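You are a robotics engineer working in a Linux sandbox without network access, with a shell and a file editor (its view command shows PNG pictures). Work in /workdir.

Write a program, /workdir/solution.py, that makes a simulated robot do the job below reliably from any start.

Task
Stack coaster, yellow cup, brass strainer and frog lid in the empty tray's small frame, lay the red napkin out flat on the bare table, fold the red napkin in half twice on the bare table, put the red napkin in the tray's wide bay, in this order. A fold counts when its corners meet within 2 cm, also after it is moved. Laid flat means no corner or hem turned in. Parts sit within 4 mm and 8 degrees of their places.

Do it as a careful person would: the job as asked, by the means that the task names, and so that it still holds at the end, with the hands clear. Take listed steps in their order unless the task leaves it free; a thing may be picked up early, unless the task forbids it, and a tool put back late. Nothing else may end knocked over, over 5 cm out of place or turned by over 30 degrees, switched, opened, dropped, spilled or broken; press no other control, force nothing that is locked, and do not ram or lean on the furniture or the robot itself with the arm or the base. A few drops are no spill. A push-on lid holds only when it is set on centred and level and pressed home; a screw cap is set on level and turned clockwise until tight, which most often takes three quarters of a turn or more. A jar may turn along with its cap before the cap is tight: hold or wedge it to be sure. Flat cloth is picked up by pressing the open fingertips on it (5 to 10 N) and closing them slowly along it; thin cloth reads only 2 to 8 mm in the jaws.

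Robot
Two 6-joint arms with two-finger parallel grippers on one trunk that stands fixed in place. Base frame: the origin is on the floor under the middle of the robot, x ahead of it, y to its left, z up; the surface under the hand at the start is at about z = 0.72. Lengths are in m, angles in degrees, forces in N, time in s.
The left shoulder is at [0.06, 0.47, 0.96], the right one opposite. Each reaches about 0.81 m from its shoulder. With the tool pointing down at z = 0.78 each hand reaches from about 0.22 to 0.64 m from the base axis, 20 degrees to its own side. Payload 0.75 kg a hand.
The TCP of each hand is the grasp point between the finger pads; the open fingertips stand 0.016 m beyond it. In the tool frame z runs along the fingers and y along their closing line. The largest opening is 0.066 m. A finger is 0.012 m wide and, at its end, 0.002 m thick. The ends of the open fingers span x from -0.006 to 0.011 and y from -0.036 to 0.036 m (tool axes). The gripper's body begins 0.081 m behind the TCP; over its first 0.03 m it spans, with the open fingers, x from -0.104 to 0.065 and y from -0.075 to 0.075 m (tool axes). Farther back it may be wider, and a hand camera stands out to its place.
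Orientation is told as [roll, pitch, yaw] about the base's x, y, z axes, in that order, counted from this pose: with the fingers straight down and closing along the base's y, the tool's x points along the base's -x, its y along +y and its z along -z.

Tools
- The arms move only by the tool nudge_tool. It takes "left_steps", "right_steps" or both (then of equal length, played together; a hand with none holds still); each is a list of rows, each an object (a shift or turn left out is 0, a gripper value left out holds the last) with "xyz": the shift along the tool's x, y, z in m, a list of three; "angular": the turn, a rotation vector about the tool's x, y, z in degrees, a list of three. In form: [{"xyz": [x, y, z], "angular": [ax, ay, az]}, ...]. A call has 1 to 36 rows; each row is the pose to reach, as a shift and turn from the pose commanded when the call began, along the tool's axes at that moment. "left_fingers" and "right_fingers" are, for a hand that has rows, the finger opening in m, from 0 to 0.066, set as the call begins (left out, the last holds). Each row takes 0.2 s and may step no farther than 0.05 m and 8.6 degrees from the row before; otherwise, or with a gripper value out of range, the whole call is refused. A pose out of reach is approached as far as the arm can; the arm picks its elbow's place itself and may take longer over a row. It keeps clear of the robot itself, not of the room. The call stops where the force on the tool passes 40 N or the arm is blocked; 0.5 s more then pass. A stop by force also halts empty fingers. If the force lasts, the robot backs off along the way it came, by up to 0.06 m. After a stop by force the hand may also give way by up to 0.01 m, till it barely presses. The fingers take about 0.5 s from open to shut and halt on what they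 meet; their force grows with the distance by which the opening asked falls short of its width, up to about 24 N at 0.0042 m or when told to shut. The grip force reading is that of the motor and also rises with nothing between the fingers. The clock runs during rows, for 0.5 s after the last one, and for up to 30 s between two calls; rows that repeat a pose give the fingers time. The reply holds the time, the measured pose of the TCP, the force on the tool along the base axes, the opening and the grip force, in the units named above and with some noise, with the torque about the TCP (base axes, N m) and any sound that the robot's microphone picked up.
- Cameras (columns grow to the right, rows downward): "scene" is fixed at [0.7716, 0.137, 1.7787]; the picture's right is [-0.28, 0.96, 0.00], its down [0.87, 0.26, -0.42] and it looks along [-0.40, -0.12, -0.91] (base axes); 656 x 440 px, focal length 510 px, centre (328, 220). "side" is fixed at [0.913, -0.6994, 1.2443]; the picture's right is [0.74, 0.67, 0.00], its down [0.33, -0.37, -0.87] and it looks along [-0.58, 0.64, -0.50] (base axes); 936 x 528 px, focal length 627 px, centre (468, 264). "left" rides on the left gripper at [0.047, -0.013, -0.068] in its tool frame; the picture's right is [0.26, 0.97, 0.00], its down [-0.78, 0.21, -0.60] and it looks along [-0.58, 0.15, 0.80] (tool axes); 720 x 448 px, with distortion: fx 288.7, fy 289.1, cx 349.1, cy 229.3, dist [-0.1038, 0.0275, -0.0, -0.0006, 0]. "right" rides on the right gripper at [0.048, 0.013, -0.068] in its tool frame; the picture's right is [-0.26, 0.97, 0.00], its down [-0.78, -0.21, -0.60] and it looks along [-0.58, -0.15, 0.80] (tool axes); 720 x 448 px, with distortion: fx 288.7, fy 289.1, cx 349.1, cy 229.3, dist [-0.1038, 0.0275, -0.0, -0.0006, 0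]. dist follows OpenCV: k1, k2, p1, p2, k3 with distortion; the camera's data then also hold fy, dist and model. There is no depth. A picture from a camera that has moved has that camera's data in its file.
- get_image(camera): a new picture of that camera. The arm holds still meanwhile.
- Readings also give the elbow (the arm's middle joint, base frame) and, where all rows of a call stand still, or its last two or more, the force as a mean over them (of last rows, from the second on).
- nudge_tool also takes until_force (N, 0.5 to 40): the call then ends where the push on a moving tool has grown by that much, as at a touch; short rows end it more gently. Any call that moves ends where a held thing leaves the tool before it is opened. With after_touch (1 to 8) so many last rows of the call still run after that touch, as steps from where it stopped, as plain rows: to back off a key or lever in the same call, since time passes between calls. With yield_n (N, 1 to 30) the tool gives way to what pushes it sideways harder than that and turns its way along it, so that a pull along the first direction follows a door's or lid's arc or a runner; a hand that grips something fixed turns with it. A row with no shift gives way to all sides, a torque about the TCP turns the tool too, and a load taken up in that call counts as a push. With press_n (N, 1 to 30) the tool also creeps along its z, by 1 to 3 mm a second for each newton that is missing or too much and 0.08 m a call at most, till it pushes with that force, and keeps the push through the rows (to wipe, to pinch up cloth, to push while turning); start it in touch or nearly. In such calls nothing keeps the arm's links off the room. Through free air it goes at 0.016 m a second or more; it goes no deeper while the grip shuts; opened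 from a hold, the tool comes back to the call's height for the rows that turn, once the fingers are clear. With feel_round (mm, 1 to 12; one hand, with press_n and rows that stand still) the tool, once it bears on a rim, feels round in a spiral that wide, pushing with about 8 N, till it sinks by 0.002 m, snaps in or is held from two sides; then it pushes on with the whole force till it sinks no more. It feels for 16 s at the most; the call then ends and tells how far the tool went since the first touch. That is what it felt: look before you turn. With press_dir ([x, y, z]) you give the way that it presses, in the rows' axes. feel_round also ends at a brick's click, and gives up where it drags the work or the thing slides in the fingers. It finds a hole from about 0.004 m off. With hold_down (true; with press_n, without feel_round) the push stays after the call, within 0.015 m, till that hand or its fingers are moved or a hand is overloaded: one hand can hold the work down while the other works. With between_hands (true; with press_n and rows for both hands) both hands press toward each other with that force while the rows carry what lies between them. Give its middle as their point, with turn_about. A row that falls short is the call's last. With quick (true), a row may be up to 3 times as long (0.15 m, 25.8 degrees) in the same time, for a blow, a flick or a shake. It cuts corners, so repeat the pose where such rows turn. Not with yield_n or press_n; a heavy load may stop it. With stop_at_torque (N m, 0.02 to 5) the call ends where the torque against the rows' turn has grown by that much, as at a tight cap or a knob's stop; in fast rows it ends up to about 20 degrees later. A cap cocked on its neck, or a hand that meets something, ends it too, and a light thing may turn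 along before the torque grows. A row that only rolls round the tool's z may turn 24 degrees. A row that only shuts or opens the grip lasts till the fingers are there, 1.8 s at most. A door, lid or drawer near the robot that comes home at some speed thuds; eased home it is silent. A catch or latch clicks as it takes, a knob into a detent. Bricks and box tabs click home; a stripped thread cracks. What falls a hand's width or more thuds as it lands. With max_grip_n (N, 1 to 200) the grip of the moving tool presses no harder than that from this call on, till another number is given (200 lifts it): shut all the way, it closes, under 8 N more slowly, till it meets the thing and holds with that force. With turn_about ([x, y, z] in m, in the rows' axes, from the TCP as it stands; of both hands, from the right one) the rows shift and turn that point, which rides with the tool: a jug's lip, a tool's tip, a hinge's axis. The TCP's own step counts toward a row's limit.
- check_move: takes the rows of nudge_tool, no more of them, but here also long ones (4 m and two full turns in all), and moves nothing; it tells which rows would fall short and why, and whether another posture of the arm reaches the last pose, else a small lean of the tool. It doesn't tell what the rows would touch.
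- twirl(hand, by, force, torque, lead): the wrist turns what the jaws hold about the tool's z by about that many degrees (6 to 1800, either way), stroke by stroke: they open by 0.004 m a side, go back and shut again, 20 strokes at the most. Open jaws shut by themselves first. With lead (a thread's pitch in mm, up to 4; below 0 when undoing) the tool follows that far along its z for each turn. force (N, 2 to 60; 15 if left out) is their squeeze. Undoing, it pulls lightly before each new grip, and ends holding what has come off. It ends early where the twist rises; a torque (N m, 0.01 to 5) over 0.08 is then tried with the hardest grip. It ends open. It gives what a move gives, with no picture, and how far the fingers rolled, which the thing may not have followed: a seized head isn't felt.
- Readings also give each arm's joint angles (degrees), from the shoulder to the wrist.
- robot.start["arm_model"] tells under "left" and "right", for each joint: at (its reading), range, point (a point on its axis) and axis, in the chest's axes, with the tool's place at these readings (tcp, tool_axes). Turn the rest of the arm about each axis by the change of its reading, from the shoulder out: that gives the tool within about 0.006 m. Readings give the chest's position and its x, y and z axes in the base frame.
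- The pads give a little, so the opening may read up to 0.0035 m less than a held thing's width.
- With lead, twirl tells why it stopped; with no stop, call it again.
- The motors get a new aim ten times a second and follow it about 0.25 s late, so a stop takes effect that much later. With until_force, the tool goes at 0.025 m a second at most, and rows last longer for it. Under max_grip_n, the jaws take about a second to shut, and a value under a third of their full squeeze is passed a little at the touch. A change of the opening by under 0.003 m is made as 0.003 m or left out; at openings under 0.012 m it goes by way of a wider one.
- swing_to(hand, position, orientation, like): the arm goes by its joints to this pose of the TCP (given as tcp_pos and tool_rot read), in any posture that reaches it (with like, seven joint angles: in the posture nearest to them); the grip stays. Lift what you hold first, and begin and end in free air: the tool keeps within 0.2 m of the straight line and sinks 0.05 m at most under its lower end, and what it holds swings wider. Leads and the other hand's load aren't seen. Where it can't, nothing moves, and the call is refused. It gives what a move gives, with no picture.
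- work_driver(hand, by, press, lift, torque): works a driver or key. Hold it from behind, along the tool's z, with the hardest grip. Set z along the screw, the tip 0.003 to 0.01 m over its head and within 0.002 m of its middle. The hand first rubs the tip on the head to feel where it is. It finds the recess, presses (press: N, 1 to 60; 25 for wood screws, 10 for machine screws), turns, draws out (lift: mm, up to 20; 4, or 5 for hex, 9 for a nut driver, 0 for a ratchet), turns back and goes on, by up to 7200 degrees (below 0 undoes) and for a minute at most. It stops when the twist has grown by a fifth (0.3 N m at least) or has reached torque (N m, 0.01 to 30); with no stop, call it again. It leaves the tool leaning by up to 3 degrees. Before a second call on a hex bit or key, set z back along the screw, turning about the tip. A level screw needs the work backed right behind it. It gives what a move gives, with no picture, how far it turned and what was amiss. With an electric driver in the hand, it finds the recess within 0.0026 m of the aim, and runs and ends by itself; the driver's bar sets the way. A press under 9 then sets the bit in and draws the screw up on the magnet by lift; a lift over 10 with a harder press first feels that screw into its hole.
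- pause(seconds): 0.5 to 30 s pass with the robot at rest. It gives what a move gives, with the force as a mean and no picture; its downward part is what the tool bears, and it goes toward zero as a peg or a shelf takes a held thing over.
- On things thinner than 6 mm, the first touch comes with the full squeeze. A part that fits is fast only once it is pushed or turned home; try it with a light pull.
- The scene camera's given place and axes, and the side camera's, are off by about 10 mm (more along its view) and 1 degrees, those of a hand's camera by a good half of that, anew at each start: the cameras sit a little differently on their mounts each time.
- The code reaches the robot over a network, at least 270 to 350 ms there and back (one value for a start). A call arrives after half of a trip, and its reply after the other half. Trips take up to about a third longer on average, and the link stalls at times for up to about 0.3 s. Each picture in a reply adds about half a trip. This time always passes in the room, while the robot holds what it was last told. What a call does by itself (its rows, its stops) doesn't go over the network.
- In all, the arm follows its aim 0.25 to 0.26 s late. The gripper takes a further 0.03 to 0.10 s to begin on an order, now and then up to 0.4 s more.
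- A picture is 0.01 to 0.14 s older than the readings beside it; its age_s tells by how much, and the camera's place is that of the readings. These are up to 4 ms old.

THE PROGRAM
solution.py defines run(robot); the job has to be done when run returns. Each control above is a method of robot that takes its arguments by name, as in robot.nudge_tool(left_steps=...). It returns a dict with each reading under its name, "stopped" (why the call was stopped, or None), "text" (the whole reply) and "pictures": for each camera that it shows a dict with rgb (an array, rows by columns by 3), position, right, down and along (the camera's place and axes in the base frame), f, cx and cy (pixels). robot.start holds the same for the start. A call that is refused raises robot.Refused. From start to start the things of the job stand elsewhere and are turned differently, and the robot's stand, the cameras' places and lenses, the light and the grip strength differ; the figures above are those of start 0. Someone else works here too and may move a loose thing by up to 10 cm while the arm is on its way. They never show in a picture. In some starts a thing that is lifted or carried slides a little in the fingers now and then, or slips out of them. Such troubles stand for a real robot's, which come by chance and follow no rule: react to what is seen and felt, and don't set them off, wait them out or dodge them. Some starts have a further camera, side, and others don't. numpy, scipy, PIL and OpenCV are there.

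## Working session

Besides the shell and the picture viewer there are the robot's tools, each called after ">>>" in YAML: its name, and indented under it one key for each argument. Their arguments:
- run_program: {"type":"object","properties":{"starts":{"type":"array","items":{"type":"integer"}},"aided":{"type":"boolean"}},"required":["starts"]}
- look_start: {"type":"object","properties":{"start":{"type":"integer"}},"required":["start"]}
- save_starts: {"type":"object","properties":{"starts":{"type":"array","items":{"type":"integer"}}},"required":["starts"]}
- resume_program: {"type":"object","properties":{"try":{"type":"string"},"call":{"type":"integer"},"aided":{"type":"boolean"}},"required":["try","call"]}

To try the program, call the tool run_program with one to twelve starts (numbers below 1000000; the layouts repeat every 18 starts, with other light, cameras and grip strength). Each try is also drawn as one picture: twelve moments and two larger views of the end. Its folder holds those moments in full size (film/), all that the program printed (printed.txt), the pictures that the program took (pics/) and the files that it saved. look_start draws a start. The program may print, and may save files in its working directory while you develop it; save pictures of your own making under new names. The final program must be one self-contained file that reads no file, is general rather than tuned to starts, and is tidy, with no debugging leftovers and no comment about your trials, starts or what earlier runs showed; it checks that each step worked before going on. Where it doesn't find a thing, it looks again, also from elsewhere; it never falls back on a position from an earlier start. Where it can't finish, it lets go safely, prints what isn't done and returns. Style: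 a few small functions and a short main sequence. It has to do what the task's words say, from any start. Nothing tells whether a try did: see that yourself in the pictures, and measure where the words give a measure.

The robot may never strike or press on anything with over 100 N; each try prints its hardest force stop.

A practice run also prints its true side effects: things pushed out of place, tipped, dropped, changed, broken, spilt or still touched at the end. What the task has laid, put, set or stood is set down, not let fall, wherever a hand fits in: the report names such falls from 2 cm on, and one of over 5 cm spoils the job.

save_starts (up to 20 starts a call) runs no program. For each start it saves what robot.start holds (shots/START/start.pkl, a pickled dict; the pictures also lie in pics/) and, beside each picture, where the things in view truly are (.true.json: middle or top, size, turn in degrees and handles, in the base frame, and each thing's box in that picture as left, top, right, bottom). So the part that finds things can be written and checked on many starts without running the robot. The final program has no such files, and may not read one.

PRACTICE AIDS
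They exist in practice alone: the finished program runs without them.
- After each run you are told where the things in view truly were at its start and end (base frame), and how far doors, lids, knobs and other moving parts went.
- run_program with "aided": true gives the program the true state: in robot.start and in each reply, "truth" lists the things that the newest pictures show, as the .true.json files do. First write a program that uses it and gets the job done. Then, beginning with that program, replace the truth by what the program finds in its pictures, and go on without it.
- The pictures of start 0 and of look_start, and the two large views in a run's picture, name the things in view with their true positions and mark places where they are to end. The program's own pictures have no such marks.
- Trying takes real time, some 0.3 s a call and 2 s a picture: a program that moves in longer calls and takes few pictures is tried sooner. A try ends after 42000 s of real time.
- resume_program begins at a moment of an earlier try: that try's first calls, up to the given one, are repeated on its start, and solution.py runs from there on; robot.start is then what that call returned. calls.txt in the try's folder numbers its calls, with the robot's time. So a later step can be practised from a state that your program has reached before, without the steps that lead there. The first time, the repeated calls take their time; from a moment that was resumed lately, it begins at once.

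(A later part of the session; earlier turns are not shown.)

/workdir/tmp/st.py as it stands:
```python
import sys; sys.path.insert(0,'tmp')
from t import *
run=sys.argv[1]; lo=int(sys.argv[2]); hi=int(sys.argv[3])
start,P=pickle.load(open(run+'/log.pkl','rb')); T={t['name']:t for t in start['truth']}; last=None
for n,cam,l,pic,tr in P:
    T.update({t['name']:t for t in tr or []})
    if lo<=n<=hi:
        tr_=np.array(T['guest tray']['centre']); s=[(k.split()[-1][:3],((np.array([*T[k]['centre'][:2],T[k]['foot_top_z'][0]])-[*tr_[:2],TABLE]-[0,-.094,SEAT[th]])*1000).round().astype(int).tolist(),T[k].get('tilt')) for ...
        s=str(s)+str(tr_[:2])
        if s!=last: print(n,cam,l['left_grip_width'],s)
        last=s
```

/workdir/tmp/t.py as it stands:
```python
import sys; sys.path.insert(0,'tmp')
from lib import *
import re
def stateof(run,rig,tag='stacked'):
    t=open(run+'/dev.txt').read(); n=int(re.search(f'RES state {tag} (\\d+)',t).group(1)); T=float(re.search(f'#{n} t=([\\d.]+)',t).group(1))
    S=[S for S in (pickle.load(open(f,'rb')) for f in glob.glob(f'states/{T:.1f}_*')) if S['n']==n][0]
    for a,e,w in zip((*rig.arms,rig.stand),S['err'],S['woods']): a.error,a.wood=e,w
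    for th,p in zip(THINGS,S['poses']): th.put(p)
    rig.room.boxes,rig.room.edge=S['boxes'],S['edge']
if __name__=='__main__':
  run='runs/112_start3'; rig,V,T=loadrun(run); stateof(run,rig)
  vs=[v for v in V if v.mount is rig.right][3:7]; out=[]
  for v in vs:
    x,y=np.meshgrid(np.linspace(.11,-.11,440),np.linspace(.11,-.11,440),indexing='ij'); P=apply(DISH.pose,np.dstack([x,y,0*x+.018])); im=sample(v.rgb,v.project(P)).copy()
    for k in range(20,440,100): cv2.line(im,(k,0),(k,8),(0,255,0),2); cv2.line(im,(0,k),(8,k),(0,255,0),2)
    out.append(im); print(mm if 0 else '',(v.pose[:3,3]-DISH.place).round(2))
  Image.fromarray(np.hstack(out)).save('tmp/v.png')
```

```bash
cd /workdir && cat src/g_lay.py src/h_fold.py
```

```text
# ---------------------------------------------------------------- laying the napkin out

def lane(room, x, half):
    """The lowest and highest y along which a thing of this half width can be drawn over bare table toward x."""
    free = [y for y in np.arange(DISH.place[1], TRAY.place[1], .005)
            if room.bare([at_height([x + ahead, y], 0) for ahead in np.arange(0, SIDE, .02)], 0.005)]
    if len(free) * .005 < SIDE:
        raise Trouble("there is no room on the table for the napkin")
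    half = min(half, (free[-1] - free[0]) / 2)
    return free[0] + half, free[-1] - half


def lay_site(room):
    """Where the middle of the flat napkin's near hem is to lie."""
    x = max(room.edge + .03, .29)
    return at_height([x, np.clip(0, *lane(room, x, SIDE / 2 + .05))], 0)


def take_wad(rig, arm, wad, yaw):
    """Pinches a wad of the heaped napkin lightly, at about this heading."""
    goal = cheapest(rig, arm, [(abs(turn_) + lean, hand_pose(wad, yaw + turn_, lean))
                               for turn_ in range(-70, 71, 10) for lean in range(0, 41, 5)], .06)
    rig.travel({arm: shifted(goal, UP * .07)}, grip=.06, max_grip_n=12)
    if rig.room.top_near(wad, 0) > TABLE and not still_there(DISH, rig.look(arm)):
        return False
    rig.lower({arm: goal}, hover=.035, within=.002)
    rig.press(arm, 6, 3)
    rig.press(arm, 6, 1, grip=0)
    return arm.width > .002


def draw_out(rig, site):
    """Draws the napkin low out of the dish and away from the robot, so that two corners trail flat behind."""
    arm, yaw = rig.right, DISH.yaw + 90
    if take_wad(rig, arm, at_height(overview(rig, .02).middle + toward(yaw - 10) * .043, .008), yaw):
        far = min(site[0] + .17, .52)
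        reach = arm.shoulder[1] + np.sqrt(.69 ** 2 - (far - arm.shoulder[0]) ** 2)
        y = min(TRAY.place[1] - .225, reach, max(DISH.place[1] + .31, site[0] - .31))
        start, bend, end = arm.tip, at_height([site[0] + .075, y], .065), at_height([far, y], .05)
        turned_by = heading(arm.pose[:3, 1]) - 90 - yaw
        way = [(at_height(start, .07), yaw), (at_height(.6 * start + .4 * bend, .08), 95), (bend - [0, .04, 0], 88),
               (bend + [.025, -.01, 0], 70), (end, 50), (at_height(end, .015), 50)]
        rig.steer(*[{arm: hand_pose(tip, heading_ + turned_by, 10)} for tip, heading_ in way], speed=0.1, free=False)
    let_go(rig, [arm])


def flat_corners(outline):
    """The napkin's corners if it lies flat, with each of them sharp; else None."""
    corners = outline.corners()
    sides, diagonals = (norm(corners - np.roll(corners, step, 0)) for step in (1, 2))
    sharp = all(outline.tip_near(corner, .008, span=16, widest=115) for corner in corners)
    return corners if sharp and sides.min() > .24 and diagonals.min() > .355 and outline.area > .064 else None


def right_corner(rig, outline):
    """The corner for the right hand: on the bare table, in its reach and farthest to the near right. Or None."""
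    tips = [tip for tip in outline.tips(widest=110) if rig.room.bare([tip[0]], .012) and stance(rig, rig.right, *tip)[0] < NO_WAY]
    return max(tips, key=lambda tip: tip[0] @ toward(-98), default=None)


def take_in_turn(rig, outline, corner):
    """Pinches the right corner, pulls the near hem straight by it, and pinches the corner at the hem's other end."""
    left, right = rig.arms
    other = outline.rim[np.argmax(outline.rim @ toward(heading(corner[0] - outline.middle) - 85))]
    if not pinch_corners(rig, {right: corner}):
        return False
    way = min(heading(right.tip - other), -55)
    goal = at_height(other + toward(way) * max(norm(right.tip - other), .25), .025)
    goal[2] += rig.room.top_near(goal, .05) - TABLE
    rig.steer(lifted(now([right]), goal[2] - right.tip[2]), {right: hand_pose(goal, way + 135, 10)}, speed=0.08)
    corner = Outline(rig.look(), other, .12).tip_near(other, .06)
    return bool(corner) and pinch_corners(rig, {left: (corner[0], heading(right.tip - corner[0]) + 45)}) and has_cloth(right)


def spread(rig, site):
    """Lifts the napkin by the two held corners and lays it down from its far hem to the site."""
    far = min(.345, .675 - site[0])
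    rig.steer(lifted(now(rig.arms), .04), speed=0.08)
    rig.steer(hem(rig, site, .08, .15), hem(rig, site, .2, .31, 35), hem(rig, site, far, .30, 55),
              give=(0.003, 15, 20, 15), free=False)
    rig.steer(*[hem(rig, site, *station) for station in ((far - .005, .245, 55), (.205, .21, 35), (.125, .16, 20),
                                                            (.055, .08), (.012, .025))],
              give=(0.002, 15, 20, 15), speed=0.1, free=False)
    rig.steer(hem(rig, site, .002, .006), speed=0.06, free=False)


def trails_flat(rig, site):
    """Whether the napkin lies stretched out beyond the hands, with both far corners sharp."""
    outline = Outline(rig.look(), site + [SIDE / 2, 0, 0], .22)
    far = [outline.tip_near(site + [.25, side * SIDE / 2, 0], .05, span=16, widest=115) for side in (1, -1)]
    return all(far) and norm(far[0][0] - far[1][0]) > .25 and all(
        norm(tip - arm.tip) > .236 for (tip, _), arm in zip(far, rig.arms))


def lay_out(rig):
    """Lays the napkin out flat on the bare table."""
    for attempt in range(5):
        outline = overview(rig)
        if flat_corners(outline) is not None:
            return
        corner = norm((outline.middle - DISH.place)[:2]) > .08 and right_corner(rig, outline)
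        if not corner:
            draw_out(rig, lay_site(rig.room))
            continue
        site = lay_site(rig.room)
        for _ in range(3 * take_in_turn(rig, outline, corner)):
            spread(rig, site)
            if not has_cloth(*rig.arms) or trails_flat(rig, site):
                break
        let_go(rig, rig.arms)
    raise Trouble("the napkin does not lie flat")


# ---------------------------------------------------------------- folding the napkin
# For each fold the hands pinch both ends of the middle line and lift the napkin by it. Then they draw it
# toward the robot and down, so that the two hanging halves come to lie on each other.
P = {}

RIDGE = (0.001, 20, 6, 3)    # how readily hands yield that hold such a line
# Stations of the two draws: distance from the end, height, and tilt of the hands.
FIRST_DRAW = [(.21, .15, 10), (.21, .125, 10), (.16, .095, 10), (.11, .08, 15), (.055, .055, 25), (0, .02, 35)]

# Where a hand pinches: between which corners, how far toward the second one and how far in from the rim;
# the lean that it likes; and by how much the cloth that it draws in from the two sides may differ.
Pinch = namedtuple("Pinch", "corners bias inset lean slack")


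def radial(arm, point, line):
    """The heading along a line that points away from the arm's shoulder."""
    outward = heading(point - arm.shoulder)
    return outward + wrap(line - outward, 180)


def side_axes(corners, pinch):
    """The directions along the side that is to be pinched, and out of the cloth there."""
    first, second = corners[list(pinch.corners)]
    along = unit(second - first)
    return along, np.cross(along, UP) * np.sign(np.cross(along, UP) @ (first - corners.mean(0)))


def side_ends(outlines, corners, pinch):
    """Both ends of the side that is to be pinched, each in the outline for its corner; None where hidden."""
    along, out = side_axes(corners, pinch)
    return [outlines[k].farthest(corners[k], way * along + .3 * out) for k, way in zip(pinch.corners, (-1, 1))]


def corner_outlines(rig, corners, line):
    """The napkin's outline at each corner, as the hand on that side sees it from above."""
    outlines = {}
    for pair in ((0, 1), (3, 2)):
        rig.travel({arm: aimed(at_height(corners[k], 0), radial(arm, corners.mean(0), line), 0, .09)
                    for arm, k in zip(rig.arms, pair)}, over=.07, grip=.06)
        for arm, k in zip(rig.arms, pair):
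            outlines[k] = Outline(rig.look(arm), .6 * corners[k] + .4 * corners.mean(0), .14)
    return outlines


def side_middle(outlines, corners, pinch):
    """The point that is to be pinched, or None if the rim is not where it was."""
    (along, out), ends = side_axes(corners, pinch), side_ends(outlines, corners, pinch)
    if any(end is None for end in ends):
        return None
    middle = np.mean(ends, 0) + along * pinch.bias
    rim = np.vstack([outlines[k].rim[outlines[k].real] for k in pinch.corners]) - middle
    rim = rim[(np.abs(rim @ along) < .03) & (np.abs(rim @ out) < .035)]
    DBG('ends', *pinch.corners, ends, middle, along, out, rim)
    return at_height(middle + out * (np.median(rim @ out) - pinch.inset), .002) if len(rim) > 30 else None


def edge_pose(point, yaw, lean):
    """A hand with the lowest part of its fingertips on a point."""
    return hand_pose(point, yaw, lean) @ frame(position=[-.0025 - .0085 * np.clip(lean / 8, -1, 1), 0, 0])


def line_grips(rig, points, pinches, width):
    """Both hands' poses on two points: in reach, clear of each other and leaning about as they would like."""
    leans, line = np.arange(-50, 51, 5), heading(points[0] - points[1])
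    picks = np.indices((len(leans), len(leans))).reshape(2, -1)
    poses = {arm: np.array([edge_pose(point, radial(arm, np.mean(points, 0), line), lean) for lean in leans])[pick]
             for arm, point, pick in zip(rig.arms, points, picks)}
    strain = rig.room.strain(poses, {arm: width for arm in rig.arms}, rig.arms).max(1)
    best = np.argmin(((leans[picks].T - [pinch.lean for pinch in pinches]) ** 2).sum(1) / 1e6 + strain)
    DBG('grips', leans[picks[:, best]], strain[best], points)
    return {arm: poses[arm][best] for arm in poses} if strain[best] < Room.MARGIN else None


def bear_down(rig, shifts, force, grip=None):
    """Presses the hands on the table while their fingertips swing along it, about the point where the arm gives."""
    swings = {arm: np.r_[shift[:2], 0, np.cross(shift, UP) / .28] for arm, shift in shifts.items()}
    down = -unit(sum(arm.pose[2, :3] for arm in shifts))
    rig.send({arm: [arm.row(nudged(arm.sent, swing * share)) for share in (.5, 1, 1)] for arm, swing in swings.items()},
             grip, {"press_n": force, "press_dir": down.tolist()})


def land(rig, arm, goal, force):
    """Presses the open fingertips on the cloth, again and again until they are centred on the goal."""
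    aim, inward = goal, unit((arm.shoulder - goal[:3, 3]) * [1, 1, 0])
    for attempt in range(4):
        for height in (.05, .03)[not attempt:]:
            rig.move(lifted({arm: aim}, height))
        rig.move({arm: aim}, speed=0.04, free=False)
        bear_down(rig, {arm: inward * force * P.get('k', .0007)}, force)
        miss = (arm.tip - goal[:3, 3]) * [1, 1, 0]
        DBG('land', arm, goal)
        if abs(miss @ goal[:3, 1]) < .0015 and norm(miss) < .004:
            break
        aim = shifted(aim, -miss)


def iron(rig, arm, goal):
    """Presses the cloth flat between the places where the fingers are to pinch it."""
    for width in (.026, .004):
        rig.move(lifted({arm: goal}, .025), grip=width)
        rig.move({arm: goal}, speed=0.04, free=False)
        rig.press(arm, 10, 3)
        rig.move(lifted({arm: goal}, .04))


def pinch_line(rig, goals, width, force, ironed):
    """Shuts both hands on the cloth at once, so that one ridge rises between them."""
    rig.travel(lifted(goals, .04), over=.06, give=RIDGE, grip=width, max_grip_n=200)
    for arm in ironed:
        iron(rig, arm, goals[arm])
        rig.move(lifted({arm: goals[arm]}, .04), grip=width)
    DBG('before', goals, width)
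    for arm in sorted(goals, key=lambda arm: goals[arm][0, 3]):
        land(rig, arm, goals[arm], force)
    DBG('stage', goals, width)
    for narrower in np.arange(width - .008, .015, -.0079):
        bear_down(rig, {arm: (goals[arm][:3, 3] - arm.tip) * P.get('gain', .8) for arm in goals}, force, narrower)
        DBG('stage', goals, width)
    rig.stay(rig.arms, grip=0)


def uneven(rig, before, goals, pinches, width):
    """The hands that hold no cloth, or have not drawn it in alike from both sides."""
    corners, view, arms = before.corners(), rig.look(), []
    after = [Outline(view, corner, .07) for corner in corners]
    for arm, pinch in zip(rig.arms, pinches):
        along, drift = side_axes(corners, pinch)[0], arm.tip - goals[arm][:3, 3]
        ends = zip(side_ends([before] * 4, corners, pinch), side_ends(after, corners, pinch), (1, -1))
        drawn = [way * (now_ - then - drift) @ along for then, now_, way in ends if then is not None and now_ is not None]
        DBG('drawn', arm, drawn)
        even = drawn and np.ptp(drawn) < pinch.slack and abs(np.mean(drawn) + .004 - width / 2) < .0065
        arms += [] if even and has_cloth(arm) else [arm]
    return arms


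def pinch_middle(rig, pinches, width, force, ironed=()):
    """Pinches the napkin's middle line; lets go and begins again while the pinch is uneven."""
    for attempt in range(4):
        outline = overview(rig)
        corners = outline.corners()
        outlines = corner_outlines(rig, corners, heading(side_axes(corners, pinches[0])[1]))
        points = [side_middle(outlines, corners, pinch) for pinch in pinches]
        goals = all(point is not None for point in points) and line_grips(rig, points, pinches, width + .008)
        if goals:
            pinch_line(rig, goals, width, force, ironed)
            ironed = uneven(rig, outline, goals, pinches, width)
            if not ironed or (attempt == 3 and has_cloth(*rig.arms)):
                return True
            bear_down(rig, {arm: 0 * UP for arm in rig.arms}, force, width)
            let_go(rig, rig.arms, width)
    return False


def carried(held, place, yaw, tilt):
    """The hands that hold a line, moved so that it lies at a place across a heading, and tilted toward that."""
    left, right = (pose[:3, 3] for pose in held.values())
    motion = level(place, yaw) @ np.linalg.inv(level(at_height((left + right) / 2, 0), heading(left - right) - 90))
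    return {arm: tilted(motion @ pose, yaw, tilt) for arm, pose in held.items()}


def draw_stations(held, end, way):
    return [carried(held, end + [ahead, 0, height], 0, tilt) for ahead, height, tilt in way]


def easiest_end(rig, held, way, ends):
    """Of these ends of a draw, each with a cost, the one for which the hands have to turn aside least."""
    def cost(option):
        stations = fill(draw_stations(held, option[1], way), 0.04, 12)
        eased, strain = rig.ease(stations, RIDGE)
        twist = max(norm(gap(planned[arm], poses[arm])[1][::2]) for planned, poses in zip(stations, eased) for arm in held)
        return option[0] + 15 * strain + .2 * twist

    return min(ends, key=cost)[1]


def draw_down(rig, way, ends, pull=0.0):
    """Lifts the pinched line, pulls it taut, draws the napkin down toward the robot and lets go."""
    line = rig.left.tip - rig.right.tip
    held = {arm: shifted(arm.pose, unit(line) * pull * side) for arm, side in zip(rig.arms, (1, -1))}
    (ahead, height, tilt), yaw, end = way[0], wrap(heading(line) - 90), easiest_end(rig, held, way, ends)
    first, last = at_height(rig.right.tip + line / 2, height), end + [ahead, 0, height]
    rig.steer(lifted(held, .03), give=RIDGE, speed=0.08)
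    rig.steer(lifted(held, height - .005), give=RIDGE, speed=0.08)
    rig.steer(*[carried(held, first + (last - first) * share ** 2, yaw * (1 - share), tilt * share)
                for share in (.25, .5, .75, 1)], give=RIDGE, speed=0.1)
    DBG('over', end)
    rig.steer(*draw_stations(held, end, way[1:]), give=RIDGE, speed=0.06)
    DBG('down', end)
    rig.stay(rig.arms, grip=.025)
    rig.steer({arm: shifted(arm.pose, [-.012, 0, .03]) for arm in rig.arms}, speed=0.05)
    rig.steer(lifted(now(rig.arms), .05), give=FREE)


def draw_ends(room):
    """Points where the draw can end, each with its distance from the best place, which leaves a gap to the dish."""
    x = max(room.edge + .016, .33)
    low, high = lane(room, x, SIDE / 2 + .012)
    return [(abs(aside - max(.045, low + .07)) + ahead, at_height([x + ahead, aside], 0))
            for aside in np.linspace(max(low, -.1), max(min(high, .12), low), 13) for ahead in (0, .02)]


def fold_once(rig):
    """Folds the flat napkin in half, to one side of the robot's middle."""
    if not pinch_middle(rig, [Pinch(corners, P.get('b1', -.002), .012, 15, .009) for corners in ((0, 3), (1, 2))], .04, 8):
        return False
    draw_down(rig, FIRST_DRAW, draw_ends(rig.room), .007)
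    return overview(rig).fills(.283, .143, .018)
```

```bash
cd /workdir && cat dev/log3.py dev/st.py dev/pt.py; sed -n 1,139p dev/hooks.py
```

```text
def h_draw(r,rig,site): c=tc(); log('RES heap',mm(c-site),tn())
wrapfn('draw_out',h_draw)
def rectof(o):
    (_,wh,a)=cv2.minAreaRect(o.rim[:,:2].astype(np.float32)); c=o.corners(); return mm(sorted(wh)),round(wrap(a,90)),round(o.area/wh[0]/wh[1],2),mm(norm(c-np.roll(c,1,0)))
_lo=look_over
def look_over(rig): HAS['view']=_lo(rig); return HAS['view']
def h_over(r,rig,h=None):
    HAS['ol']=r; log('RES  overview',round(r.area,4),*rectof(r),tn())
wrapfn('overview',h_over)
def h_close(r,rig,corners,w):
    c=tc(False); log('RES  close',r and [(a.side[0],nearest(c,t[0]),mm(t[0]-c[nearest(c,t[0])]),round(t[1])) for a,t in r.items()])
wrapfn('close_ups',h_close)
def h_sweep(r,rig,goals,w):
    c=tc(); c=c[HAS['o1']] if w>.06 else c
    log('RES  sweep',r,[(a.side[0],a.width,show(g),mm(a.tip-g[:3,3]),[mm((p-a.tip)@a.pose[:3,:3]) for p in c if norm(p-a.tip)<.05]) for a,g in goals.items()])
wrapfn('sweep',h_sweep)
def h_spread(r,rig,site): c=tc(); log('RES  spread',sides(c),tn())
wrapfn('spread',h_spread)
def h_trail(r,rig,site): log('RES  trails',r)
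wrapfn('trails_flat',h_trail)
def sv(t,**X):
    save(HAS['rig'],t,o1=HAS.get('o1'),**X)
    if P.get('stop')==t: raise Trouble('stop')
def h_lay(r,rig):
    r=HAS['ol'].corners(); c=tc(False); o=[nearest(c,p) for p in r]; HAS['o1']=[o[k] for k in (0,3,1,2)]; c=c[o]
    log('RES laid',o,mm(norm(c-np.roll(c,1,0))),mm(norm(c-np.roll(c,2,0))[:2]),mm(c[:,2]-TABLE),tn()); shot()
TOPS=[]
def top(view,mid,h=.003,r=.16):
    x,y=np.meshgrid(np.arange(r,-r,-r/150),np.arange(r,-r,-r/150),indexing='ij'); pts=np.dstack([x+mid[0],y+mid[1],0*x+TABLE+h])
    im=sample(view.rgb,view.project(pts)).copy(); TOPS.append(im); cv2.imwrite(f'top{len(TOPS):02d}.png',im[...,::-1])
def shot(): top(HAS['view'],HAS['ol'].middle)
def mtilt(a): return round(float(np.degrees(np.arcsin(a.pose[2,1]))),1)
def DBG(n,*a):
    rig=HAS['rig']
    if n=='before':
        goals,w=a; ax=unit(goals[rig.left][:3,1]*[1,1,0]); HAS['ax']=ax=ax*np.sign(ax[0]+ax[1]); c=HAS['c0']=tc(); L,R_=rig.arms; HAS['tl']={x:[mtilt(x)] for x in rig.arms}
        HAS['own']=own=(L,L,R_,R_) if abs(ax[0])>.7 else [max(rig.arms,key=lambda x:goals[x][0,3])]*4; log('RES  before',mm([(c[i]-goals[x][:3,3])@ax for i,x in zip(HAS['o1'],own)]))
    if n=='stage':
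        for x in rig.arms: HAS['tl'][x].append(mtilt(x))
        log('RES   st',[mm((x.tip-g[:3,3])@g[:3,:2]) for x,g in a[0].items()])
    if n=='land': log('RES   land',a[0].side[0],mm((a[0].tip-a[1][:3,3])@a[1][:3,:3]),mtilt(a[0]))
    if n=='drawn': log('RES  drawn',a[0].side[0],mm(a[1]))
    if n=='grips': log('RES  grips',a[0],mm([a[1],norm(a[2][0]-a[2][1])]))
    if n=='down': HAS['end']=a[0]; log('RES  down',a[0][:2].round(3),mm([norm(rig.left.tip-rig.right.tip)]),[show(x.pose) for x in rig.arms],[x.width for x in rig.arms])
def h_f1(r,rig):
    c=tc(); o=HAS['o1']; log('RES F1',r,'T-B left',mm(c[o[1]]-c[o[0]]),'right',mm(c[o[3]]-c[o[2]])); shot()
def h_pl(r,rig,goals,*_):
    c=tc(); ax=HAS['ax']; o=HAS['o1']; log('RES  tilts',*HAS['tl'].values())
    log('RES pinch',[round(a.width*1000,1) for a in rig.arms],'hand',mm([(a.tip-g[:3,3])@ax for a,g in goals.items()]),'moved',mm((c-HAS['c0'])[o]@ax),'now',mm([(c[i]-x.tip)@ax for i,x in zip(o,HAS['own'])]))
wrapfn('pinch_line',h_pl)
_DBG=DBG
def EU(end,p): return mm(np.asarray(p)@end.axes.T)
def O4(c): o=HAS['o1']; return c[[o[0],o[1],o[3],o[2]]]   # bottom to top in the packet
def held_idx(end): return slice(2,4) if end.side>0 else slice(0,4)
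def pics(rig,*arms):
    if P.get('pics',1):
        for a in arms: SPY[0].get_image(camera=a.side)
def DBG(n,*a):
    rig=HAS['rig']; _DBG(n,*a)
    if n=='end': end=a[0]; c=HAS['c0']=O4(tc()); log('RES end',end.side,mm(end.corner[:2]),round(end.yaw),EU(end,c-end.corner))
    if n=='crease': log('RES  crease',EU(a[0],a[1]-a[0].corner)[:2])
    if n=='pinched': end,A=a; c=O4(tc()); log('RES  pinched',A.width,show(A.pose),EU(end,A.tip-end.corner),'moved',EU(end,(c-HAS['c0'])[held_idx(end)]))
    if n=='sight': end,s=a; c=O4(tc(False)); log('RES  sight',s is not None and (EU(end,s-end.corner)[:2],[EU(end,p-s) for p in c if norm(p-s)<.05]))
    if n=='slide': end,B=a; c=O4(tc()); log('RES  slide',show(B.pose),jj(B),EU(end,lowtip(B)-end.corner),EU(end,c[held_idx(end)]-end.corner)); pics(rig,B)
    if n=='far':
        far=a[0]; c=O4(tc()); o=far.corner; log('RES  far',mm(o[:2]),'c',EU(far,c-o),'tips',[EU(far,x.tip-o) for x in rig.arms],[show(x.pose) for x in rig.arms],[x.width for x in rig.arms])
    if n=='off': c=O4(tc()); o=at_height(c[:2].mean(0),0); log('RES  off',mm(o[:2]),mm(c-o),'tip',mm(a[0].tip-o))
    if n=='carry':
        c=O4(tc()); L=rig.left; log('RES  carry',a[0],L.width,show(L.pose),mm(L.tip-TRAY.place),[inhand(L,p) for p in c])
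        if P.get('pics',1): SPY[0].get_image(camera='scene')
def h_take(r,rig,corners,side,*w):
    B=rig.arms[::side][1]; c=O4(tc()); pics(rig,B); log('RES  taken',bool(r),[x.width for x in rig.arms],[inhand(B,p) for p in c[2 if side>0 else 0:]],r and mm([*r.bite[:2],r.span,r.ear]))
wrapfn('take_end',h_take)
def fin(c): c=O4(c); return f"3D {wide(c)} xy {wide(c*[1,1,0])} {mm(c-at_height(c.mean(0),0))}"
def h_f2(r,rig): log('RES F2',r,fin(tc())); shot()
def h_stow(r,rig):
    top(HAS['view'],apply(TRAY.pose,[0,.02,0]),.01); c=tc(); t=SPY[0].T['red napkin']; g=(TRAY.place-tfoot(TRAY))*[1,1,0]; bay=apply(TRAY.pose,[0,.044,0])
    b=(np.array(t['corners'])+g-bay)[:,:2]; log('RES STOW',fin(c),'box',mm(b.min(0)),mm(b.max(0)),tn())
def staged(name,hook,tag):
    wrapfn(name,hook); f=globals()[name]
    def g(rig,*a):
        r=f(rig,*a)
        sv(tag,args=a)
        return r
    globals()[name]=g
staged('lay_out',h_lay,'laid'); staged('fold_once',h_f1,'t1'); staged('fold_again',h_f2,'t2')
# ---- states and cloth logging
def skey(r): return f"/workdir/states/{r['t']:.1f}_{r['left_joint angles'][0]:.0f}_{r['right_joint angles'][1]:.0f}.pkl"
def save(rig,tag,**extra):
    R=SPY[0]; rig.send({a:[{"xyz":[0,0,0]}] for a in rig.arms},None,{}); M=(*rig.arms,rig.stand)
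    pickle.dump(dict(err=[a.error for a in M],poses=[th.pose for th in THINGS],boxes=rig.room.boxes,edge=rig.room.edge,woods=[a.wood for a in M],model=R.start['arm_model'],n=R.n,tag=tag,extra=extra,floor=[a.floor for a in rig.arms],play=[a.play for a in rig.arms],sent=[a.sent for a in rig.arms]),open(skey(R.last),'wb'))
    log('RES state',tag,R.n)
def begin(robot,force=None):
    R=Spy(robot); SPY.append(R)
    if R.start['t']<1: return R,Rig(R),None,{}
    import glob
    key=lambda f:np.array([float(x) for x in f.split('/')[-1][:-4].split('_')])
    fs=sorted(glob.glob('/workdir/states/*.pkl'),key=lambda f:np.abs(key(f)-key(skey(R.start))).sum())
    if force: fs=glob.glob(f'/workdir/states/{force}*.pkl')
    log('state file',fs[0],skey(R.start))
    S=pickle.load(open(fs[0],'rb')); R.start=dict(R.start); R.start['arm_model']=S['model']; rig=Rig(R); R.n=S['n']
    for a,e,w in zip((*rig.arms,rig.stand),S['err'],S['woods']): a.error,a.wood=e,w
    for th,p in zip(THINGS,S['poses']): th.put(p)
    for a,p,s in zip(rig.arms,S.get('play',[]),S.get('sent',[])):
        if not force: a.play,a.sent=p,s
    for a,f in zip(rig.arms,S.get('floor',[])): a.floor=f
    rig.room.boxes,rig.room.edge=S['boxes'],S['edge']
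    return R,rig,S['tag'],S['extra']
HAS={}
def tc(pic=True):
    """true corners in the model's frame"""
    R=SPY[0]
    if pic:
        if HAS.get('side',True):
            try: R.get_image(camera='side')
            except Exception: HAS['side']=False; R.n-=0
        if not HAS.get('side',True): R.get_image(camera='scene')
    if 'red napkin' not in R.T: return np.zeros((4,3))
    g=(TRAY.place-tfoot(TRAY))*[1,1,0]
    return np.array(R.T['red napkin']['own_corners'])+np.nan_to_num(g)
def tn(): t=SPY[0].T.get('red napkin',{}); return t.get('lies_open'),t.get('top_z')
def sloc(st,v): v=np.asarray(v); return mm([v@st.along,v@st.across,v[2]])
def nearest(c,p): return int(np.argmin(norm((c-p)[:,:2])))
def wide(c): return int(max(norm(a-b) for a in c for b in c)*1000)
TOPS=[]
def top(view,mid,h=.003,r=.16):
    x,y=np.meshgrid(np.arange(r,-r,-r/150),np.arange(r,-r,-r/150),indexing='ij'); pts=np.dstack([x+mid[0],y+mid[1],0*x+TABLE+h])
    im=sample(view.rgb,view.project(pts)).copy(); TOPS.append(im); cv2.imwrite(f'top{len(TOPS):02d}.png',im[...,::-1])
def pointing(tip,h,slope,roll): return hand_pose(tip,h,90-slope)@frame(turn(UP*np.radians(roll)))
def shovel(low,h,slope,roll,w=OPEN):
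    return pointing(np.array(low)+(toward(h)*np.sin(np.radians(slope))+UP*np.cos(np.radians(slope)))*(w/2+.002),h,slope,roll)
def lowtip(a): return min([apply(a.pose,[0,s*(a.width/2+.002),0]) for s in (1,-1)],key=lambda q:q[2])
def inhand(a,p): return mm((p-a.tip)@a.pose[:3,:3])
def jj(a): return np.degrees(a.joints[3:]).round().astype(int).tolist()
def scoop(R,rig,a,edge,h,slope,roll,Q,idx):
    """edge: point on the hem where the finger goes in"""
    F=lambda d,z,w=OPEN:{a:shovel(edge+toward(h)*d+UP*z,h,slope,roll,w)}; back=Q.get('back',.012); c0=tc(False); z=Q.get('zc',-.002)
    rel=lambda:((lowtip(a)-edge)@level([0,0,0],h)[:3,:3]*1000).round(1).tolist(); L=[]
    rig.move(F(-back,.03),speed=.06); rig.move(F(-back,.012),speed=.04); rig.move(F(-back,z),speed=.02,free=False); L.append(rel())
    for d in Q.get('ds',(.008,.024)):
        rig.move(F(d,z),speed=Q.get('speed',.03),free=False); R.get_image(camera=a.side); L.append((rel(),mm((tc(False)-c0)[idx])))
    rig.stay([a],grip=0,max_grip_n=200); c=tc(); log('RES scoop',a.side[0],*L); log('RES   w',a.width,'tip',loc(a.tip-edge,h),'moved',mm((c-c0)[idx]),'in',[inhand(a,p) for p in c[idx]],jj(a))
# ---- dev hooks
import sys, re, pickle, os, time, builtins, traceback
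np.set_printoptions(precision=4,suppress=True,linewidth=200)
T0=time.time(); LOGF=open('dev.txt','w')
def log(*a):
    print(*a,file=LOGF); LOGF.flush()
class Spy:
    def __init__(s,robot):
        s.r=robot; s.start=robot.start; s.Refused=robot.Refused; s.n=0; s.T={}; s.last=robot.start; s.see(robot.start); s.pics=[]
    def see(s,r):
        for t in r.get('truth',[]) or []: s.T[t['name']]=t
    def nudge_tool(s,**k):
        s.n+=1; r=s.r.nudge_tool(**k); s.see(r); s.last=r
        hs=[h for h in ('left','right') if h+'_steps' in k]
        log(f"#{s.n} t={r['t']} rt={time.time()-T0:.0f}",len(k[hs[0]+'_steps']),{a:b for a,b in k.items() if 'steps' not in a},*[f"{h[0]}:{r[h+'_tcp_pos']}{r[h+'_tool_rot']} F{r[h+'_force']} w{r[h+'_grip_width']}" for h in hs],r['stopped'] or '',[l for l in r['text'].split('\n') if not re.match(r't:|(left|right)_(tcp_pos|tool_rot|force|torque|grip_width|grip_force|joint angles|elbow):|chest |stops so|\w+ joints allow',l)] or '')
        return r
    def get_image(s,**k):
        s.n+=1; r=s.r.get_image(**k); s.see(r); log(f'#{s.n} pic',k)
        s.pics.append((s.n,k['camera'],{a:b for a,b in s.last.items() if a not in('pictures','arm_model')},{a:b for a,b in r['pictures'][k['camera']].items() if a!='rgb'},r.get('truth')))
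        return r
    def __getattr__(s,a):
        def f(**k):
            s.n+=1; r=getattr(s.r,a)(**k); log(f'#{s.n}',a,r['text'][:300] if a=='check_move' else ''); return r
        return f
def load_cal(rig,run):
    for arm in rig.arms:
        p=pickle.load(open(f'/workdir/{run}/p2_{arm.side}.pkl','rb'))[0]
        arm.error=np.r_[p[:6],p[18:21],p[6:12]]
        arm.error[4]+=p[16]*0.0
def nap(R,*cams):
    for c in cams or ['scene']: R.get_image(camera=c)
    t=R.T['red napkin']; log('NAP',t['own_corners'],t['lies_open'],t['top_z']); return np.array(t['own_corners'])
JL=[]
_move=Rig.move
def _spy_move(self,*st,**k):
    pre={a:(a.joints.copy(),a.play.copy()) for a in st[0]}; ok=_move(self,*st,**k)
    for a,g in st[-1].items():
        log('   miss',a.side[0],((a.tip-g[:3,3])*1000).round(1))
    return ok
Rig.move=_spy_move
def devrig(robot,run='runs/003_start0',start=0):
    R=Spy(robot)
    if 'arm_model' not in R.start:
        log('no arm model'); R.start=dict(R.start); R.start['arm_model']=pickle.load(open(f'/workdir/shots/{start}/start.pkl','rb'))['arm_model']
    rig=Rig(R)
    if run: load_cal(rig,run)
    import glob,json
    T={t['name']:t for f in glob.glob(f'/workdir/shots/{start}/pics/*.true.json') for t in json.load(open(f))['things']}
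    t=np.array(T['guest tray']['centre']); d=T['bamboo dish']; room=rig.room
    room.put('tray',t,[.095,.14,.008]); room.put('stack',[t[0],t[1]-.0915,.775],[.026,.026,.055])
    room.put('dish',d['centre'],[.086,.086,.011],d['yaw']); room.put('crate',[t[0]+.115+.2,t[1]+.04+.2,.875],[.2,.2,.155])
    return R,rig
def diag(c,i):
    d=unit(unit((c[i-1]-c[i])*[1,1,0])+unit((c[(i+1)%4]-c[i])*[1,1,0])); return d
def sides(c): return (norm((c-np.roll(c,-1,0))[:,:2])*1000).round(), (norm((c-np.roll(c,2,0))[:2,:2])*1000).round()
def hview(R,arm): return View(R.get_image(camera=arm.side)['pictures'][arm.side],arm)
def redpts(v,h=.002):
    t=v.tints-v.mount.wood; m=((t[...,0]-t[...,1]>.3)&(v.rgb[...,0]>50)&(t[...,1]<.05)).astype(np.uint8); m=cv2.morphologyEx(m,cv2.MORPH_OPEN,np.ones((3,3)))
    cs=cv2.findContours(m,cv2.RETR_EXTERNAL,cv2.CHAIN_APPROX_NONE)[0]
    return v.ground(max(cs,key=cv2.contourArea)[:,0],h)
def popq():
    L=open('/workdir/dev/q.txt').read().strip().split('\n'); open('/workdir/dev/q.txt','w').write('\n'.join(L[1:])+'\n'); log('RES Q',L[0]); return eval(L[0])
EDGE=.011; FLOOR={'left':.0005,'right':.005}
def cpose(p,yaw,lean):
    g=hand_pose(np.zeros(3),yaw,lean); return shifted(g,np.array(p)-apply(g,[EDGE,0,0]))
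def spose(a,corner,yaw,lean,bite,z=0):
    for le in np.arange(lean,61,2.):
        inn=min(.017,.003/np.tan(np.radians(max(le,1))))
        g=cpose(at_height(np.array([corner[0],corner[1],0])+toward(yaw)*(bite-inn),FLOOR[a.side]+z),yaw,le)
        if norm(apply(g,[0,0,-.216])-a.shoulder)<.572: return g
    log('RES FAR',a.side,corner,yaw,z); return g
def up(G,z): return {a:shifted(g,UP*z) for a,g in G.items()}
def dsweep(R,rig,G,w=.05,press=6,pic=False,**k):
    rig.move(up(G,.06),up(G,.02),grip=w); rig.move(up(G,-.001),speed=.05,free=False)
    for a,g in G.items():
        d0=(a.tip-g[:3,3])*1000
        rig.press(a,press,3); d1=(a.tip-g[:3,3])*1000
        if pic: R.get_image(camera=a.side)
        rig.press(a,press,2,0)
        log('RES sweep',a.side,d0.round(),d1.round(),((a.tip-g[:3,3])*1000).round(),'w',a.width)
        if pic: R.get_image(camera=a.side)
    return all(a.width>.0006 for a in G)
def pair(rig,mid,psi,half,z,lean,bite=.023,spread=45):
    """poses that put the held corners at mid +- half across heading psi"""
    mid=np.array([mid[0],mid[1],0]); le=lean if np.ndim(lean) else (lean,lean)
    return {a:spose(a,mid+s*half*toward(psi+90),psi-s*spread,l,bite,z) for a,s,l in zip(rig.arms,(1,-1),le)}
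def seecorner(R,a,guess,yaw,h=.004,r=.05):
    P=redpts(hview(R,a),h); P=P[norm((P-guess)[:,:2])<r]; p=P[np.argmin(P@toward(yaw))]; log('RES see',a.side,((p-guess)*1000).round()[:2]); return p
def scenepts(R):
    return redpts(View(R.get_image(camera='scene')['pictures']['scene'],Stand()))
def span(rig): return norm(rig.left.tip-rig.right.tip)
def rpose(a,p,yaw,lean):
    """nearest pose in reach"""
    best=None
    for dy in (0,10,-10,20,-20,30,-30,40,-40):
        for le in np.arange(lean,50,3.):
            g=hand_pose(p,yaw+dy,le)
            if norm(apply(g,[0,0,-.216])-a.shoulder)<.57:
                cost=abs(dy)+1.2*(le-lean)
                if best is None or cost<best[0]: best=(cost,g)
                break
    if best is None: log('RES FAR',a.side,p); return g
    return best[1]
def tips(rig,mid,psi,half,z,lean,spread=45):
    return {a:rpose(a,at_height(np.array([*mid[:2],0])+s*half*toward(psi+90),z+FLOOR[a.side]),psi-s*spread,lean) for a,s in zip(rig.arms,(1,-1))}
def spread4(c): return (max(norm(a-b) for a in c for b in c)*1000).round(), ((c-c.mean(0))*1000).round().tolist()
def tilted0(tip,yaw,to,tilt):
    """heading yaw, fingers tilted toward heading `to`"""
    return frame(turn(-toward(to+90)*np.radians(tilt))@hand_pose(tip,yaw)[:3,:3],tip)
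def mm(v): return (np.asarray(v)*1000).round().astype(int).tolist()
def loc(v,psi): return mm(np.asarray(v)@level([0,0,0],psi)[:3,:3])
def show(P):
    z=P[:3,2]; return f"hd{heading(P[:3,1])-90:.0f} t{np.degrees(np.arccos(min(1,-z[2]))):.0f}>{heading(z):.0f}"
_ease=Rig.ease
def _spy_ease(self,st,*a,**k):
    e,w=_ease(self,st,*a,**k); log('RES  STRAIN' if w>.003 and sys._getframe(1).f_code.co_name=='steer' else '   ease',round(w*1000,1),[show(p) for p in e[-1].values()]); return e,w
Rig.ease=_spy_ease
def rolled(a,low,h,tilt,w,cam=1):
    """lower fingertip at low, pointing toward heading h"""
    v=toward(h)*np.cos(np.radians(tilt))+UP*np.sin(np.radians(tilt))
    return tilted(np.array(low)+v*(w/2+.002),h+90*cam,h,tilt)
NAMES={'guest tray':TRAY,'bamboo dish':DISH,'wooden coaster':COASTER,'yellow guest cup':CUP,'brass strainer':STRAINER,'frog lid':LID}

TN={v:k for k,v in NAMES.items()}; SPY=[]
def tfoot(th):
    t=SPY[0].T.get(TN[th]); return np.array([*t['centre'][:2],t['foot_top_z'][0]]) if t else np.full(3,np.nan)
def trel(th):
    """true foot relative to the true seat"""
    t=SPY[0].T.get(TN[th]); return mm(tfoot(th)-tfoot(TRAY)-[0,-.094,SEAT[th]]),t.get('tilt'),round(wrap(t['yaw']+90,180),1) if th is COASTER else ''
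def wrapfn(name,after):
    f=globals()[name]
    def g(*a,**k):
        try: r=f(*a,**k)
        except Trouble as e: log('RES',name,'Trouble',e); raise
        try: after(r,*a,**k)
        except Exception: log('RES hookerr',traceback.format_exc()[-300:])
        return r
    globals()[name]=g
def dump(R): pickle.dump(({k:v for k,v in R.start.items() if k!='pictures'},R.pics),open('log.pkl','wb'))
```

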